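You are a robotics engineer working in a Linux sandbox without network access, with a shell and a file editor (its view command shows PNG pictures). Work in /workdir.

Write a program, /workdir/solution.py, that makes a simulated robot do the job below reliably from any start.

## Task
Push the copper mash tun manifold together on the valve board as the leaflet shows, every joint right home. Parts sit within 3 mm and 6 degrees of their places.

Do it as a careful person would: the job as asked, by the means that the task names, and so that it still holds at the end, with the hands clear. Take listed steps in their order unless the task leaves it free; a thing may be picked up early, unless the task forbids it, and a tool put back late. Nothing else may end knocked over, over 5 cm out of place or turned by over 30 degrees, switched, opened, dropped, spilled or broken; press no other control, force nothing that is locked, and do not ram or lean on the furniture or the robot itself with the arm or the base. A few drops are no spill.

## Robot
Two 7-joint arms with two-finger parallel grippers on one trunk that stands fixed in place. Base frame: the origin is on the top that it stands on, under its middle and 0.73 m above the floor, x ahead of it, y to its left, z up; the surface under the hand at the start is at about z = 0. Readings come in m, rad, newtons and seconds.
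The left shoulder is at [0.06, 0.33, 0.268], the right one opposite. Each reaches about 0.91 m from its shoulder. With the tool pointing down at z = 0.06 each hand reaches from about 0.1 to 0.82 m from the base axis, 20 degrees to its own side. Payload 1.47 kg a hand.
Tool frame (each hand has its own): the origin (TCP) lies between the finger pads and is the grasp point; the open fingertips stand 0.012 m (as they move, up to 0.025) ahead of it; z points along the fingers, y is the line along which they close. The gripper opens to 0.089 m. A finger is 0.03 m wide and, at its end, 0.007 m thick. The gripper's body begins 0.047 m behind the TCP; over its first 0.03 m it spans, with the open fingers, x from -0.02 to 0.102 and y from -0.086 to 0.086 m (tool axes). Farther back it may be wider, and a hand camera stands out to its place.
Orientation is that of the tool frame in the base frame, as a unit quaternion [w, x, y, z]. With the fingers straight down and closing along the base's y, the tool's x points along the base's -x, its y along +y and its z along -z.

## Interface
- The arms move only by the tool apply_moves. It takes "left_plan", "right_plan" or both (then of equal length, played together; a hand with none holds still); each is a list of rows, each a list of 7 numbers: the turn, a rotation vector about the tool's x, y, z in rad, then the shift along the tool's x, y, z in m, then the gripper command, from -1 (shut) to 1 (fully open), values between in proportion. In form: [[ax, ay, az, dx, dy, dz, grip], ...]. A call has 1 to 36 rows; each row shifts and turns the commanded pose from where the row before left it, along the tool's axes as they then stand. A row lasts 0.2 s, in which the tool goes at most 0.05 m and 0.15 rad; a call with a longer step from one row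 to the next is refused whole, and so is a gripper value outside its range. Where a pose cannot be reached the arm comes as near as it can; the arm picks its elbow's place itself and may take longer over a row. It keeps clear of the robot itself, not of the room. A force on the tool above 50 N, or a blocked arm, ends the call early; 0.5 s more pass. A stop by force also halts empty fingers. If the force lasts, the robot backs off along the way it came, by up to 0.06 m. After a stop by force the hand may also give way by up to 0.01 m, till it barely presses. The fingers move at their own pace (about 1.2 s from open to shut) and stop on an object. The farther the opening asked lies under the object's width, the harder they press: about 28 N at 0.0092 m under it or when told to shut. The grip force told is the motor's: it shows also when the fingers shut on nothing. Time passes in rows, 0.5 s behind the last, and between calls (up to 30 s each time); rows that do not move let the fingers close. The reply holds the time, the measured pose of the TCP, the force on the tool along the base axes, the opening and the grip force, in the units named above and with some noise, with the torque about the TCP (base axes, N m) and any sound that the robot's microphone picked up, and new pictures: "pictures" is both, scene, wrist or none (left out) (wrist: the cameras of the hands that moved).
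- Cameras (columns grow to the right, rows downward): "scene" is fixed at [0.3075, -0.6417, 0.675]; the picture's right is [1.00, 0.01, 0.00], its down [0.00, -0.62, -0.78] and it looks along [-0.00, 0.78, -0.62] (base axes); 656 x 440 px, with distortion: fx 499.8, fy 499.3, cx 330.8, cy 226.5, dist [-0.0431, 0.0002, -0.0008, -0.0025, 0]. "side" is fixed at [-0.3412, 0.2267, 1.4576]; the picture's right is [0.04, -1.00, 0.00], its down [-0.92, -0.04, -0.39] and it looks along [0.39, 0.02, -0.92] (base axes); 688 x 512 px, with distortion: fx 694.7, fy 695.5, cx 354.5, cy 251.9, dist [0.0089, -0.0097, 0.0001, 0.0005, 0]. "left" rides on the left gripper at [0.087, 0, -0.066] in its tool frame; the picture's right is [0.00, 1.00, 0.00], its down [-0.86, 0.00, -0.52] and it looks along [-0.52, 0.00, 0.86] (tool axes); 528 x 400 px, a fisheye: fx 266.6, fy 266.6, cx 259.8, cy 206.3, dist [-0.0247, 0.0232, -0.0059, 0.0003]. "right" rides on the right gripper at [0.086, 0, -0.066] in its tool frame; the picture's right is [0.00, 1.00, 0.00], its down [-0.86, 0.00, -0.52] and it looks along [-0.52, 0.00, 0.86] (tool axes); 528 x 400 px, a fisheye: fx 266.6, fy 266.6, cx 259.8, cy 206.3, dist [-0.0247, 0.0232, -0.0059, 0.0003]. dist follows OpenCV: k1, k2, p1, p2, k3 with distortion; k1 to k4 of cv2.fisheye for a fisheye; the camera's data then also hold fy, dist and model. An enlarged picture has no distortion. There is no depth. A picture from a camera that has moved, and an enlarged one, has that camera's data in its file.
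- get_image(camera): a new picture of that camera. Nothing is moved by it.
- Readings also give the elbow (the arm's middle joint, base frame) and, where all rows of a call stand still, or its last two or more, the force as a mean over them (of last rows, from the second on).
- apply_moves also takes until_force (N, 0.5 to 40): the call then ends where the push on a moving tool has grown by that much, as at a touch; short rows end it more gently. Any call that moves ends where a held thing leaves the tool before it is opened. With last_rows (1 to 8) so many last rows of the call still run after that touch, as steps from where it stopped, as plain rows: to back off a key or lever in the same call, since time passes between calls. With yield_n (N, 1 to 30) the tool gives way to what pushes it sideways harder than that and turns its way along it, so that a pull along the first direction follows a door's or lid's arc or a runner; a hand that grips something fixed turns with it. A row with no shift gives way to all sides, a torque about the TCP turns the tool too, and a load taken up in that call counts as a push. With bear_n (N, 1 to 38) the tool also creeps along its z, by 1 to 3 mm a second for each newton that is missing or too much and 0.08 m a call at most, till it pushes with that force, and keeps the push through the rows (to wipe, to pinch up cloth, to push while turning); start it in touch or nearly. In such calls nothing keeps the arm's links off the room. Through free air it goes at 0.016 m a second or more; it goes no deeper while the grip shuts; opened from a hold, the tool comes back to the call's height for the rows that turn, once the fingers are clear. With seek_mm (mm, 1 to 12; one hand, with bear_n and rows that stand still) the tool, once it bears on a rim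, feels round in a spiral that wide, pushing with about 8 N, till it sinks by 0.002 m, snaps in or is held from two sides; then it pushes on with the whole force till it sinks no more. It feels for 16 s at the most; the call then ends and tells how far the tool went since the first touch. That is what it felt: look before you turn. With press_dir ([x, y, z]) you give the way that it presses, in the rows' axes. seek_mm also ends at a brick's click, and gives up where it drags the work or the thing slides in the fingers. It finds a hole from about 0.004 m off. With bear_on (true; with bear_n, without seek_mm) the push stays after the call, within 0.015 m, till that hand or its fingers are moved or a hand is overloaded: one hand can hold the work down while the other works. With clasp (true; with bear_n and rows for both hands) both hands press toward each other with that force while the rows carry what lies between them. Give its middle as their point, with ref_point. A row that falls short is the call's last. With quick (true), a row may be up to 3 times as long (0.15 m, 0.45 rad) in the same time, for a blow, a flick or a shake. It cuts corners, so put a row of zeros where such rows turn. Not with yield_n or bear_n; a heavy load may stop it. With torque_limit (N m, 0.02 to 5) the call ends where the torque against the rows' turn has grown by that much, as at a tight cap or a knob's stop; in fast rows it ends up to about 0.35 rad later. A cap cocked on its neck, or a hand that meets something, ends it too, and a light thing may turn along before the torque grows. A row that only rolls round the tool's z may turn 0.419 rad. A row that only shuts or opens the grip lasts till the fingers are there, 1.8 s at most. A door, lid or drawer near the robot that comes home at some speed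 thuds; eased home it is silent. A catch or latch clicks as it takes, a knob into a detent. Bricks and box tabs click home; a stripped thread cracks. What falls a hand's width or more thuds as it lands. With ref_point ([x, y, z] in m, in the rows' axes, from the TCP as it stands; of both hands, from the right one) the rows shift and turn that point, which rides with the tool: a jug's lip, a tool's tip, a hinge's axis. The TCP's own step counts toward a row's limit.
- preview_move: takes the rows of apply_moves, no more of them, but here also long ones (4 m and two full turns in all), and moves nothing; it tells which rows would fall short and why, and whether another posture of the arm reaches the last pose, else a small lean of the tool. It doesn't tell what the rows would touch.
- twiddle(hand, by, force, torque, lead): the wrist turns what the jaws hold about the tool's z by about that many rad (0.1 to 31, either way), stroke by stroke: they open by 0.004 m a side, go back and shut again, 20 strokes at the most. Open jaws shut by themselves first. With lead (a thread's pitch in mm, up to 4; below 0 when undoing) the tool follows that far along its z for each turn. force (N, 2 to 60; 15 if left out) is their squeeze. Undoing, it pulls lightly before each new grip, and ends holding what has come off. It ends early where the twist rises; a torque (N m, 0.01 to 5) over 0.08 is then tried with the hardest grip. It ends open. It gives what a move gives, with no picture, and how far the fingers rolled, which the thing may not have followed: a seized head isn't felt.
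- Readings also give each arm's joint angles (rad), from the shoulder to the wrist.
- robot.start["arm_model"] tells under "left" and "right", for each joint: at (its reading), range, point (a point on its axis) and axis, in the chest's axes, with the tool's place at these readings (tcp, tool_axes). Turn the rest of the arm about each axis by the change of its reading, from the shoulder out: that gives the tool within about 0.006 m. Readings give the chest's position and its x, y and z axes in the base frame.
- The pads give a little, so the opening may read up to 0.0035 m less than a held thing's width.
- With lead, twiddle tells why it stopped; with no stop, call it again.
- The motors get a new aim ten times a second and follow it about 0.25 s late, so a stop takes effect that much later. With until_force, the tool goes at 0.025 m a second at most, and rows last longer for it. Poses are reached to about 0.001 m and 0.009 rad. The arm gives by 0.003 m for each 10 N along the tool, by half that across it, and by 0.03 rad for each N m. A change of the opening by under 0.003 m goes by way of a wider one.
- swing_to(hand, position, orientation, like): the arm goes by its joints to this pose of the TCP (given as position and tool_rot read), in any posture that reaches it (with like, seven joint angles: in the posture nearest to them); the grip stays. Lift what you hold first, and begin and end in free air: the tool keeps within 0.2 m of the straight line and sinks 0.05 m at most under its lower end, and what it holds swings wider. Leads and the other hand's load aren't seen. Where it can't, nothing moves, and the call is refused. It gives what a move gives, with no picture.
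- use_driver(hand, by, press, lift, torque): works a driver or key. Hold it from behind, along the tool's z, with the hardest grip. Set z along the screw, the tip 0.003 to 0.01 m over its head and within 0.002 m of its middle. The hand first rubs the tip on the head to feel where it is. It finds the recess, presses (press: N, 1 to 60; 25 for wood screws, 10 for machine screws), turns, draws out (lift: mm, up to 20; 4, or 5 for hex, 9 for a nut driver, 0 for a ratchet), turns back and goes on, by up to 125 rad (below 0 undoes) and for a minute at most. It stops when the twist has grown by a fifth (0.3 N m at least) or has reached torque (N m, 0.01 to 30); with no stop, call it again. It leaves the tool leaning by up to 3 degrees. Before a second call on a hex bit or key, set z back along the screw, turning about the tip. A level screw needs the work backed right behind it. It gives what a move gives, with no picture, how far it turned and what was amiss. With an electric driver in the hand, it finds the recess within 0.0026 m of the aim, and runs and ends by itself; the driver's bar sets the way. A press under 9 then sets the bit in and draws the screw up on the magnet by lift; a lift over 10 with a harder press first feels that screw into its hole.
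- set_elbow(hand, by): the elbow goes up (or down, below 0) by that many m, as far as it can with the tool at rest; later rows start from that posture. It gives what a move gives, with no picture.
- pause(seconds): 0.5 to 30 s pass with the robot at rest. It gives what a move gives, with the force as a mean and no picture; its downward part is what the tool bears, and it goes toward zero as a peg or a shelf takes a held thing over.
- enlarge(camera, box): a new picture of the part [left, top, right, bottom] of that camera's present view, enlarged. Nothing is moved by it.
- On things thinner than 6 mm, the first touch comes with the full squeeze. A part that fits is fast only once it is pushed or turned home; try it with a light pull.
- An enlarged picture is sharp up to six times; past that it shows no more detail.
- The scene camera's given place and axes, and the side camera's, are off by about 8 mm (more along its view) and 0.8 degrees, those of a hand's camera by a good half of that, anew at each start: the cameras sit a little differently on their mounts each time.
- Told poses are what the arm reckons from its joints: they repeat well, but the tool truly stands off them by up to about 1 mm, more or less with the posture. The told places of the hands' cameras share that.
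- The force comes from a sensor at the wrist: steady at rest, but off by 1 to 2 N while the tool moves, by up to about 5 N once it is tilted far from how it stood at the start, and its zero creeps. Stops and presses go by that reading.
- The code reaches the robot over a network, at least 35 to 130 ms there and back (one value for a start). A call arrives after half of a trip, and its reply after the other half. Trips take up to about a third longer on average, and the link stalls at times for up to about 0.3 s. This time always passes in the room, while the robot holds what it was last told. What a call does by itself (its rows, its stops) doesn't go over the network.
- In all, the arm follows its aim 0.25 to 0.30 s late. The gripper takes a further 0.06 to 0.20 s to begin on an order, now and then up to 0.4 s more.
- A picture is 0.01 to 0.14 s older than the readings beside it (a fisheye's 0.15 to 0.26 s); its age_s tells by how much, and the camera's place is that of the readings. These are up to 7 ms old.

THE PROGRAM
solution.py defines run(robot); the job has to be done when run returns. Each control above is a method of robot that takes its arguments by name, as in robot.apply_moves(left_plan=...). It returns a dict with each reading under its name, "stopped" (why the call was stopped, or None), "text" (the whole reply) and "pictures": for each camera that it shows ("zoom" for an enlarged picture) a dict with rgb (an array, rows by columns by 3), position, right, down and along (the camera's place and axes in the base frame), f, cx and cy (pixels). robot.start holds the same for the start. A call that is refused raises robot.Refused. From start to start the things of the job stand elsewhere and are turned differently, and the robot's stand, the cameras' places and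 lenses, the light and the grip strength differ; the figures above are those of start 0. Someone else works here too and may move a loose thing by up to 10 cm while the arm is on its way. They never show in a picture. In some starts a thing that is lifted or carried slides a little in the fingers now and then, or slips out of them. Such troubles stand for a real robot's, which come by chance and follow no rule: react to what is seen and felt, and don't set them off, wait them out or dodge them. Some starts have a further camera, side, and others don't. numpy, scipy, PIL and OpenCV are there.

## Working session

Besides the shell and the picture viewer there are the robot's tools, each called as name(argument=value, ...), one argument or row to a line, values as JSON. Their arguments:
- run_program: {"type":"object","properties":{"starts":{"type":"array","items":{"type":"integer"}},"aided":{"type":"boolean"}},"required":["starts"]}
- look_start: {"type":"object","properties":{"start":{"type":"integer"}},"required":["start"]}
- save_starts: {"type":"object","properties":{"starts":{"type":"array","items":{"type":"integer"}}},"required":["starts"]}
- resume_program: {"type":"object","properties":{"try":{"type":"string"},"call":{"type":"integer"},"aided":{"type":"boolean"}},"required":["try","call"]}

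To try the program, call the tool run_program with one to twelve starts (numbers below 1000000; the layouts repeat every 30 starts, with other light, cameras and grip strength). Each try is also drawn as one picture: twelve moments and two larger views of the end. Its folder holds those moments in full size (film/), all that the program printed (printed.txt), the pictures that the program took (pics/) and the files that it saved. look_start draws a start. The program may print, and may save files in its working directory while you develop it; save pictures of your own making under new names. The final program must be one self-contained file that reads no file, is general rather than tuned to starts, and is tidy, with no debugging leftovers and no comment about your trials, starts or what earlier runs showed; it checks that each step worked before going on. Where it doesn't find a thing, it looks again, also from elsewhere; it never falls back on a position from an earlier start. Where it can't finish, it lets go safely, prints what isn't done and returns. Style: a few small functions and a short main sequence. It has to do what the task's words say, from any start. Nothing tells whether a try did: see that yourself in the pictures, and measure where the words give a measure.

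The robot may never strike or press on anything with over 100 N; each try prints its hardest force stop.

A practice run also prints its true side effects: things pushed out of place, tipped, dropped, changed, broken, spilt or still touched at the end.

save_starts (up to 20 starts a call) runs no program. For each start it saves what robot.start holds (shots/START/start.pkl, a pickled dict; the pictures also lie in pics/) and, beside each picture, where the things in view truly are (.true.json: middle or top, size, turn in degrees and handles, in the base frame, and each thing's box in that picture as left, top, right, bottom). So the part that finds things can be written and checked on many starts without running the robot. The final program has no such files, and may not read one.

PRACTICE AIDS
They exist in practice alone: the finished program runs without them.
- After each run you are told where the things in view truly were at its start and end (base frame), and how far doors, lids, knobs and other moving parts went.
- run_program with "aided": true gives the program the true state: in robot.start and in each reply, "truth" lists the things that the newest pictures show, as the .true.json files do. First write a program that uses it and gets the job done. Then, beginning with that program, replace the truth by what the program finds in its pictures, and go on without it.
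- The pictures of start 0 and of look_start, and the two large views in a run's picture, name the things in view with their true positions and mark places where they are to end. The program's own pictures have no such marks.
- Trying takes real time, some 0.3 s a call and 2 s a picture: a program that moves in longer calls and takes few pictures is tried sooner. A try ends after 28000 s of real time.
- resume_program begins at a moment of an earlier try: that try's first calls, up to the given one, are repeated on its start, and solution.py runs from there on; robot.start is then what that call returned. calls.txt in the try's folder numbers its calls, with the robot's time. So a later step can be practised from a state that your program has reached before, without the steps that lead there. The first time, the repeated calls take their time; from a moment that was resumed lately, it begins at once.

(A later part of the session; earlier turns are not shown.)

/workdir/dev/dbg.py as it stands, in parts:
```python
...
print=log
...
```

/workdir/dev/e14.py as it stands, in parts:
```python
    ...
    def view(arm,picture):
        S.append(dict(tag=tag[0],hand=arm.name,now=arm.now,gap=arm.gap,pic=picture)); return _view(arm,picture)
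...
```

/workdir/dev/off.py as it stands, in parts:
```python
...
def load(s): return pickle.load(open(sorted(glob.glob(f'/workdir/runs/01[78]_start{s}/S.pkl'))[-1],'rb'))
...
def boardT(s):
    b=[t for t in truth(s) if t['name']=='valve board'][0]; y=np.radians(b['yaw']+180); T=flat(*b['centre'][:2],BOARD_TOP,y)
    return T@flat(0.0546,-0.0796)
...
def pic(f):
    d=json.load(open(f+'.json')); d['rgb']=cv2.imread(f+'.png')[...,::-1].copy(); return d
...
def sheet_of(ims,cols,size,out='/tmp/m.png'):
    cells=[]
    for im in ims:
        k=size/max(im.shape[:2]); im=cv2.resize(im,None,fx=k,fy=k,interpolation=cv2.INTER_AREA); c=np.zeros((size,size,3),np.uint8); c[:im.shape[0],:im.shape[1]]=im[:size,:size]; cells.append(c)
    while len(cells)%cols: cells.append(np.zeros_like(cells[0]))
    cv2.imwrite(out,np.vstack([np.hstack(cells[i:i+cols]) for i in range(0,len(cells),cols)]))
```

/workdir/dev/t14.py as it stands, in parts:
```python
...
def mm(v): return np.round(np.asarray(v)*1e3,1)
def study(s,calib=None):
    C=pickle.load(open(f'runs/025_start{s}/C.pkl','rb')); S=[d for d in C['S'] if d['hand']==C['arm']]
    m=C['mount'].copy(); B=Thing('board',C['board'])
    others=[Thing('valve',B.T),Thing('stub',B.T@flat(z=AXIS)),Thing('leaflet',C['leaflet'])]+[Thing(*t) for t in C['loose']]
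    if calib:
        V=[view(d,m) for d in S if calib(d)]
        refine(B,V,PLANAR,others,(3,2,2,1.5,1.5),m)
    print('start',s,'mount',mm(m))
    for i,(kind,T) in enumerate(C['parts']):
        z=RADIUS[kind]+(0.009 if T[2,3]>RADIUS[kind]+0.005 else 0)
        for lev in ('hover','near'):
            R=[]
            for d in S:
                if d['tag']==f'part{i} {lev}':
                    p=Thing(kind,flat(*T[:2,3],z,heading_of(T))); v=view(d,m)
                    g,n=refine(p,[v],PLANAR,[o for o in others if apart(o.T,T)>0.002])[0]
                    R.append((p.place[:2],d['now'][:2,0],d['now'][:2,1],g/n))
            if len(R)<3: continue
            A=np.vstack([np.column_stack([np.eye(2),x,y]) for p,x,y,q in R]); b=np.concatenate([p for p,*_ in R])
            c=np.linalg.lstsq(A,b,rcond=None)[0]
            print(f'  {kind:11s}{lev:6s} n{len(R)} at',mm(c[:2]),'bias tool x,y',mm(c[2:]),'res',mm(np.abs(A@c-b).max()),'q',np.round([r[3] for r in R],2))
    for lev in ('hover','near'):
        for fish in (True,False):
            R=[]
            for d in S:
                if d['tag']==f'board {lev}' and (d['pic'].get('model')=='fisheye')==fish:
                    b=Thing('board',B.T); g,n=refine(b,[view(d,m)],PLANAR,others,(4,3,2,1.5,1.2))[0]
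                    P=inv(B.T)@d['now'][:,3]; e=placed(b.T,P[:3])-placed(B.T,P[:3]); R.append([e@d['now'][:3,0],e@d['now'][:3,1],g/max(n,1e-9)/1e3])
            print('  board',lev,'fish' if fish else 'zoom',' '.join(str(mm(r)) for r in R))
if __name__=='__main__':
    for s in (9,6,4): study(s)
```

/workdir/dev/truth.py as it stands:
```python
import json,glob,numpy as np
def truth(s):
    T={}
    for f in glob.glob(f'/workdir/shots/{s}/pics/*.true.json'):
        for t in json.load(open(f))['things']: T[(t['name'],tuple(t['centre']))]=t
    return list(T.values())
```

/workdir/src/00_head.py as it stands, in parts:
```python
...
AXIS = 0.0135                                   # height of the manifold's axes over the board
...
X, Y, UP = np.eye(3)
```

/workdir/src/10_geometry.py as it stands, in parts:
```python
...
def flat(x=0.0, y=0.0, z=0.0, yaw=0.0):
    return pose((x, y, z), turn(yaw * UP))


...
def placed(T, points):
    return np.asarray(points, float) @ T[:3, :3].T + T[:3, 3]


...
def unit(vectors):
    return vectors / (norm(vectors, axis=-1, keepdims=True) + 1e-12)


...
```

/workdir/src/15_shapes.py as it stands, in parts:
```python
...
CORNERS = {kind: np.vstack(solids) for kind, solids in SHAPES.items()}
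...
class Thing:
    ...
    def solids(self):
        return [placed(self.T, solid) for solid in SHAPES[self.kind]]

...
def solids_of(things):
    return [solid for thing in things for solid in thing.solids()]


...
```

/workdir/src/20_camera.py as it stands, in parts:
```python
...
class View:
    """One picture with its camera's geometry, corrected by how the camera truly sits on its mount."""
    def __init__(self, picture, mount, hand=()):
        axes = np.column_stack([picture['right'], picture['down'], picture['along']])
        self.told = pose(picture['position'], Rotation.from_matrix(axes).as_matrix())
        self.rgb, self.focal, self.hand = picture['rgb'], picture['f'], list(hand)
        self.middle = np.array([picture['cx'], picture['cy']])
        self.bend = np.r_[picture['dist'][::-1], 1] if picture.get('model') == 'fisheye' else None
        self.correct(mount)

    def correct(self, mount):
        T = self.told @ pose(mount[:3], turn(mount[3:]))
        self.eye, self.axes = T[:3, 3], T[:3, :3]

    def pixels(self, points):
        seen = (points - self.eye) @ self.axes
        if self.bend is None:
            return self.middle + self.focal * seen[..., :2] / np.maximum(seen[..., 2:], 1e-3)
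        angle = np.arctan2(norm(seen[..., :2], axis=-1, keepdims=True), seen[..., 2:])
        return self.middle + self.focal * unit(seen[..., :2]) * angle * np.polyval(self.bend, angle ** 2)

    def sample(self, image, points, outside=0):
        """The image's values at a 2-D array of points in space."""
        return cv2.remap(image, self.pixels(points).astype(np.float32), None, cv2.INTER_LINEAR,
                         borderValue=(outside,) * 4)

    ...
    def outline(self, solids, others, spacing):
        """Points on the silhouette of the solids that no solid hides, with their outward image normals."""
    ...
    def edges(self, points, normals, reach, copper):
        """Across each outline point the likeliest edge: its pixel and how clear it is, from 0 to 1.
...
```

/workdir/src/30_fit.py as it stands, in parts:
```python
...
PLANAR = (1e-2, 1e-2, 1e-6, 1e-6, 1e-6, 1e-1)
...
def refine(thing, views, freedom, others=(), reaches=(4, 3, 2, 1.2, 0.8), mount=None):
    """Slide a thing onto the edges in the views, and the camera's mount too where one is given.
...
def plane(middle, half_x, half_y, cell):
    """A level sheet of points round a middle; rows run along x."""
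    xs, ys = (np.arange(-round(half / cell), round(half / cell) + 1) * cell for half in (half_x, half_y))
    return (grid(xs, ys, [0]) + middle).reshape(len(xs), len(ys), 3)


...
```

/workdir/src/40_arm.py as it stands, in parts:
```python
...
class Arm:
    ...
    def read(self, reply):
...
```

```bash
cd /workdir && sed -i "s/self.middle = np.array(\[picture\['cx'\], picture\['cy'\]\])/self.middle = np.array([picture['cx'], picture['cy']]) - 0.5       # told from the first pixel's corner/" src/20_camera.py && cat > dev/t15.py <<'E'
exec(open('/workdir/dev/t14.py').read().split("if __name__")[0])
from scipy.optimize import least_squares
def meas(s,sel):
    C=pickle.load(open(f'runs/025_start{s}/C.pkl','rb')); S=[d for d in C['S'] if d['hand']==C['arm'] and sel(d)]
    m=C['mount'].copy(); B=Thing('board',C['board'])
    others=[Thing('valve',B.T),Thing('stub',B.T@flat(z=AXIS)),Thing('leaflet',C['leaflet'])]+[Thing(*t) for t in C['loose']]
    V=[view(d,m) for d in S]; refine(B,V,PLANAR,others,(3,2,2,1.5,1.5),m); out=[]
    for v in V:
        p,n=v.outline(B.solids(),solids_of(others),0.005)
        k=(np.sum((v.pixels(p-(0,0,0.005))-v.pixels(p))*n,1)<0)&(unit(v.eye-p)[:,2]>0.45); p,n=p[k],n[k]
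        if len(p)<5: continue
        f,h=v.edges(p,n,0.002,False); L=placed(inv(B.T),p)
        side=np.argmin(np.abs(np.column_stack([L[:,0]+0.249,L[:,0]-0.1398,L[:,1]+0.0318,L[:,1]-0.191])),1)
        out.append((v,L,n,f,h,side))
    return m,B,out
OUT=np.array([[-1,0,0],[1,0,0],[0,-1,0],[0,1,0]])
def solve(m,B,out,free):
    def res(x):
        T=B.T@flat(x[6],x[7],0,x[8]); R=[]
        for v,L,n,f,h,side in out:
            v.correct(m+x[:6]); e=np.where(side<2,x[9],x[10])*free[0]; p=placed(T,L+OUT[side]*e[:,None])
            R.append(h*(np.sum((f-v.pixels(p))*n,1)-x[11]*free[1]))
        return np.r_[np.concatenate(R),x[9:]*1e-3]
    r=least_squares(res,np.zeros(12),loss='cauchy',f_scale=0.4,x_scale=[1e-3]*11+[1])
    print('   free',free,'dmount',mm(r.x[:6]),'grow x,y mm',mm(r.x[9:11]),'px',r.x[11].round(2),'cost',round(r.cost,1),'n',len(r.fun),'z',mm((m+r.x[:6])[:3]@inv(out[0][0].told[:3,:3].T@np.eye(3)).T@UP))
for s in (9,6,4):
    for name,sel in (('cal',lambda d:d['tag']=='cal' and d['now'][2,3]<0.3),('all fish',lambda d:(d['tag']=='cal' or 'board' in d['tag']) and d['now'][2,3]<0.3 and 'model' in d['pic']),('zoom',lambda d:'board' in d['tag'] and 'model' not in d['pic'])):
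        m,B,out=meas(s,sel); print(s,name,mm(m))
        for free in ((0,0),(1,0),(0,1)): solve(m,B,out,free)
E
python3 dev/t15.py
```

```text
9 cal [ 3.2 -1.8 -6.2  9.4 -3.3 -6.7]
   free (0, 0) dmount [-0.1 -0.  -0.  -0.1  0.1  0.1] grow x,y mm [0. 0.] px 0.0 cost 17.6 n 1327 z 4.4
   free (1, 0) dmount [-0.1 -0.1  0.5  0.   0.2  0.1] grow x,y mm [-0.2 -0.3] px 0.0 cost 16.4 n 1327 z 3.9
   free (0, 1) dmount [-0.  -0.1  0.3  0.   0.1  0.1] grow x,y mm [0. 0.] px -0.11 cost 17.2 n 1327 z 4.1
9 all fish [ 3.1 -2.  -6.2  8.9 -3.4 -6. ]
   free (0, 0) dmount [-0.1  0.  -0.   0.1  0.2  0.1] grow x,y mm [0. 0.] px 0.0 cost 54.9 n 2890 z 4.4
   free (1, 0) dmount [-0.1 -0.1  0.2 -0.   0.2  0. ] grow x,y mm [-0.2 -0.1] px 0.0 cost 51.8 n 2890 z 4.1
   free (0, 1) dmount [-0.1  0.   0.   0.1  0.1  0.1] grow x,y mm [0. 0.] px -0.02 cost 54.9 n 2890 z 4.3
9 zoom [ 2.6 -2.1 -6.3  9.5 -2.6 -4.9]
   free (0, 0) dmount [ 0.   0.  -0.   0.  -0.1  0.1] grow x,y mm [0. 0.] px 0.0 cost 24.8 n 1515 z 4.3
   free (1, 0) dmount [ 0.  -0.   0.  -0.1 -0.  -0.2] grow x,y mm [-0.1  0. ] px 0.0 cost 22.7 n 1515 z 4.2
   free (0, 1) dmount [ 0.   0.   0.   0.1 -0.1  0.2] grow x,y mm [0. 0.] px -0.03 cost 24.7 n 1515 z 4.3
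6 cal [ 9.   2.3  4.4 -6.4 -1.1  0. ]
   free (0, 0) dmount [-0.1  0.   0.  -0.   0.1 -0. ] grow x,y mm [0. 0.] px 0.0 cost 30.8 n 1405 z -2.6
   free (1, 0) dmount [-0.   0.  -0.6 -0.3  0.   0. ] grow x,y mm [0.5 0.2] px 0.0 cost 23.1 n 1405 z -2.1
   free (0, 1) dmount [-0.   0.  -0.4 -0.3 -0.   0.1] grow x,y mm [-0.  0.] px 0.18 cost 29.6 n 1405 z -2.2
6 all fish [ 9.1  2.1  4.4 -6.8 -1.7  0.2]
   free (0, 0) dmount [-0.   0.   0.  -0.1 -0.1  0. ] grow x,y mm [0. 0.] px 0.0 cost 75.8 n 2890 z -2.6
   free (1, 0) dmount [ 0.   0.  -0.6 -0.3 -0.  -0.3] grow x,y mm [0.5 0.3] px 0.0 cost 59.9 n 2890 z -2.1
   free (0, 1) dmount [ 0.  -0.  -0.6 -0.9 -0.2 -0.2] grow x,y mm [-0.  0.] px 0.3 cost 68.5 n 2890 z -2.2
6 zoom [ 9.   1.9  4.5 -7.3 -2.6  2. ]
   free (0, 0) dmount [-0.1  0.   0.  -0.1  0.3 -0.2] grow x,y mm [0. 0.] px 0.0 cost 37.8 n 1414 z -2.9
   free (1, 0) dmount [-0.1  0.2 -0.7  0.4  0.7 -1. ] grow x,y mm [0.6 0.3] px 0.0 cost 26.0 n 1414 z -2.3
   free (0, 1) dmount [-0.1 -0.1 -0.6 -1.4  0.8 -1.6] grow x,y mm [0. 0.] px 0.45 cost 30.4 n 1414 z -2.4
4 cal [-1.2 -2.1  5.  -3.5  5.2  4.8]
   free (0, 0) dmount [ 0.  -0.1 -0.1 -0.4 -0.2 -0. ] grow x,y mm [0. 0.] px 0.0 cost 17.4 n 1314 z -5.4
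   free (1, 0) dmount [ 0.  -0.1 -0.1 -0.3 -0.1  0. ] grow x,y mm [ 0. -0.] px 0.0 cost 17.2 n 1314 z -5.4
   free (0, 1) dmount [-0.  -0.  -0.5 -0.6 -0.  -0.1] grow x,y mm [0. 0.] px 0.16 cost 16.4 n 1314 z -5.0
4 all fish [-1.  -2.1  4.9 -3.4  4.6  4.5]
   free (0, 0) dmount [-0.  -0.  -0.  -0.1  0.  -0.2] grow x,y mm [0. 0.] px 0.0 cost 51.1 n 2790 z -5.3
   free (1, 0) dmount [-0.   0.1 -0.3  0.   0.1 -0.3] grow x,y mm [0.2 0.1] px 0.0 cost 47.6 n 2790 z -5.0
   free (0, 1) dmount [-0.  -0.  -0.5 -0.5  0.2 -0.5] grow x,y mm [0. 0.] px 0.21 cost 47.1 n 2790 z -4.9
4 zoom [-1.4 -2.2  4.9 -3.   5.1  5.4]
   free (0, 0) dmount [ 0.   0.   0.  -0.  -0.1 -0.1] grow x,y mm [0. 0.] px 0.0 cost 23.5 n 1372 z -5.3
   free (1, 0) dmount [-0.   0.2 -0.6  0.6  0.3 -1.2] grow x,y mm [0.3 0.4] px 0.0 cost 18.5 n 1372 z -4.7
   free (0, 1) dmount [-0.1  0.  -0.4 -0.7  0.3 -0.9] grow x,y mm [0. 0.] px 0.3 cost 19.1 n 1372 z -5.0
```

```bash
cd /workdir
python3 - <<'E'
exec(open('dev/off.py').read())
ims=[]
M={6:[9,2,4.6,-7.2,-1,-0.6],8:[-3.1,-0.4,-4.2,-0.5,3,-4.1]}
for s in (6,8):
    B=boardT(s); c=placed(B,CORNERS['board'].mean(0))
    for f in sorted(glob.glob(f'runs/024_start{s}/pics/*_right.json')):
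        d=json.load(open(f))
        if abs(d['position'][2]-0.4)<0.01 and d['position'][1]<c[1]-0.25 and len(ims)<(2 if s==6 else 4):
            v=View(pic(f[:-5]),np.array(M[s])/1e3); print(f,v.eye,c)
            sh=plane((0.34,c[1]-0.58,0.018),0.125,0.125,0.0005)
            im=v.sample(v.rgb,sh)[...,::-1].copy()
            for k in range(0,501,50): cv2.line(im,(k,0),(k,8),(0,255,0)); cv2.line(im,(0,k),(8,k),(0,255,0))
            ims.append(im)
sheet_of(ims,4,501)
E
```

```text
runs/024_start6/pics/077_right.json [ 0.3215 -0.7595  0.3956] [ 0.328  -0.263   0.0175]
runs/024_start6/pics/086_right.json [ 0.3204 -0.5592  0.3963] [ 0.328  -0.263   0.0175]
runs/024_start8/pics/076_right.json [ 0.3328 -0.7717  0.4035] [ 0.355  -0.27    0.0175]
runs/024_start8/pics/084_right.json [ 0.3327 -0.5711  0.4041] [ 0.355  -0.27    0.0175]
```

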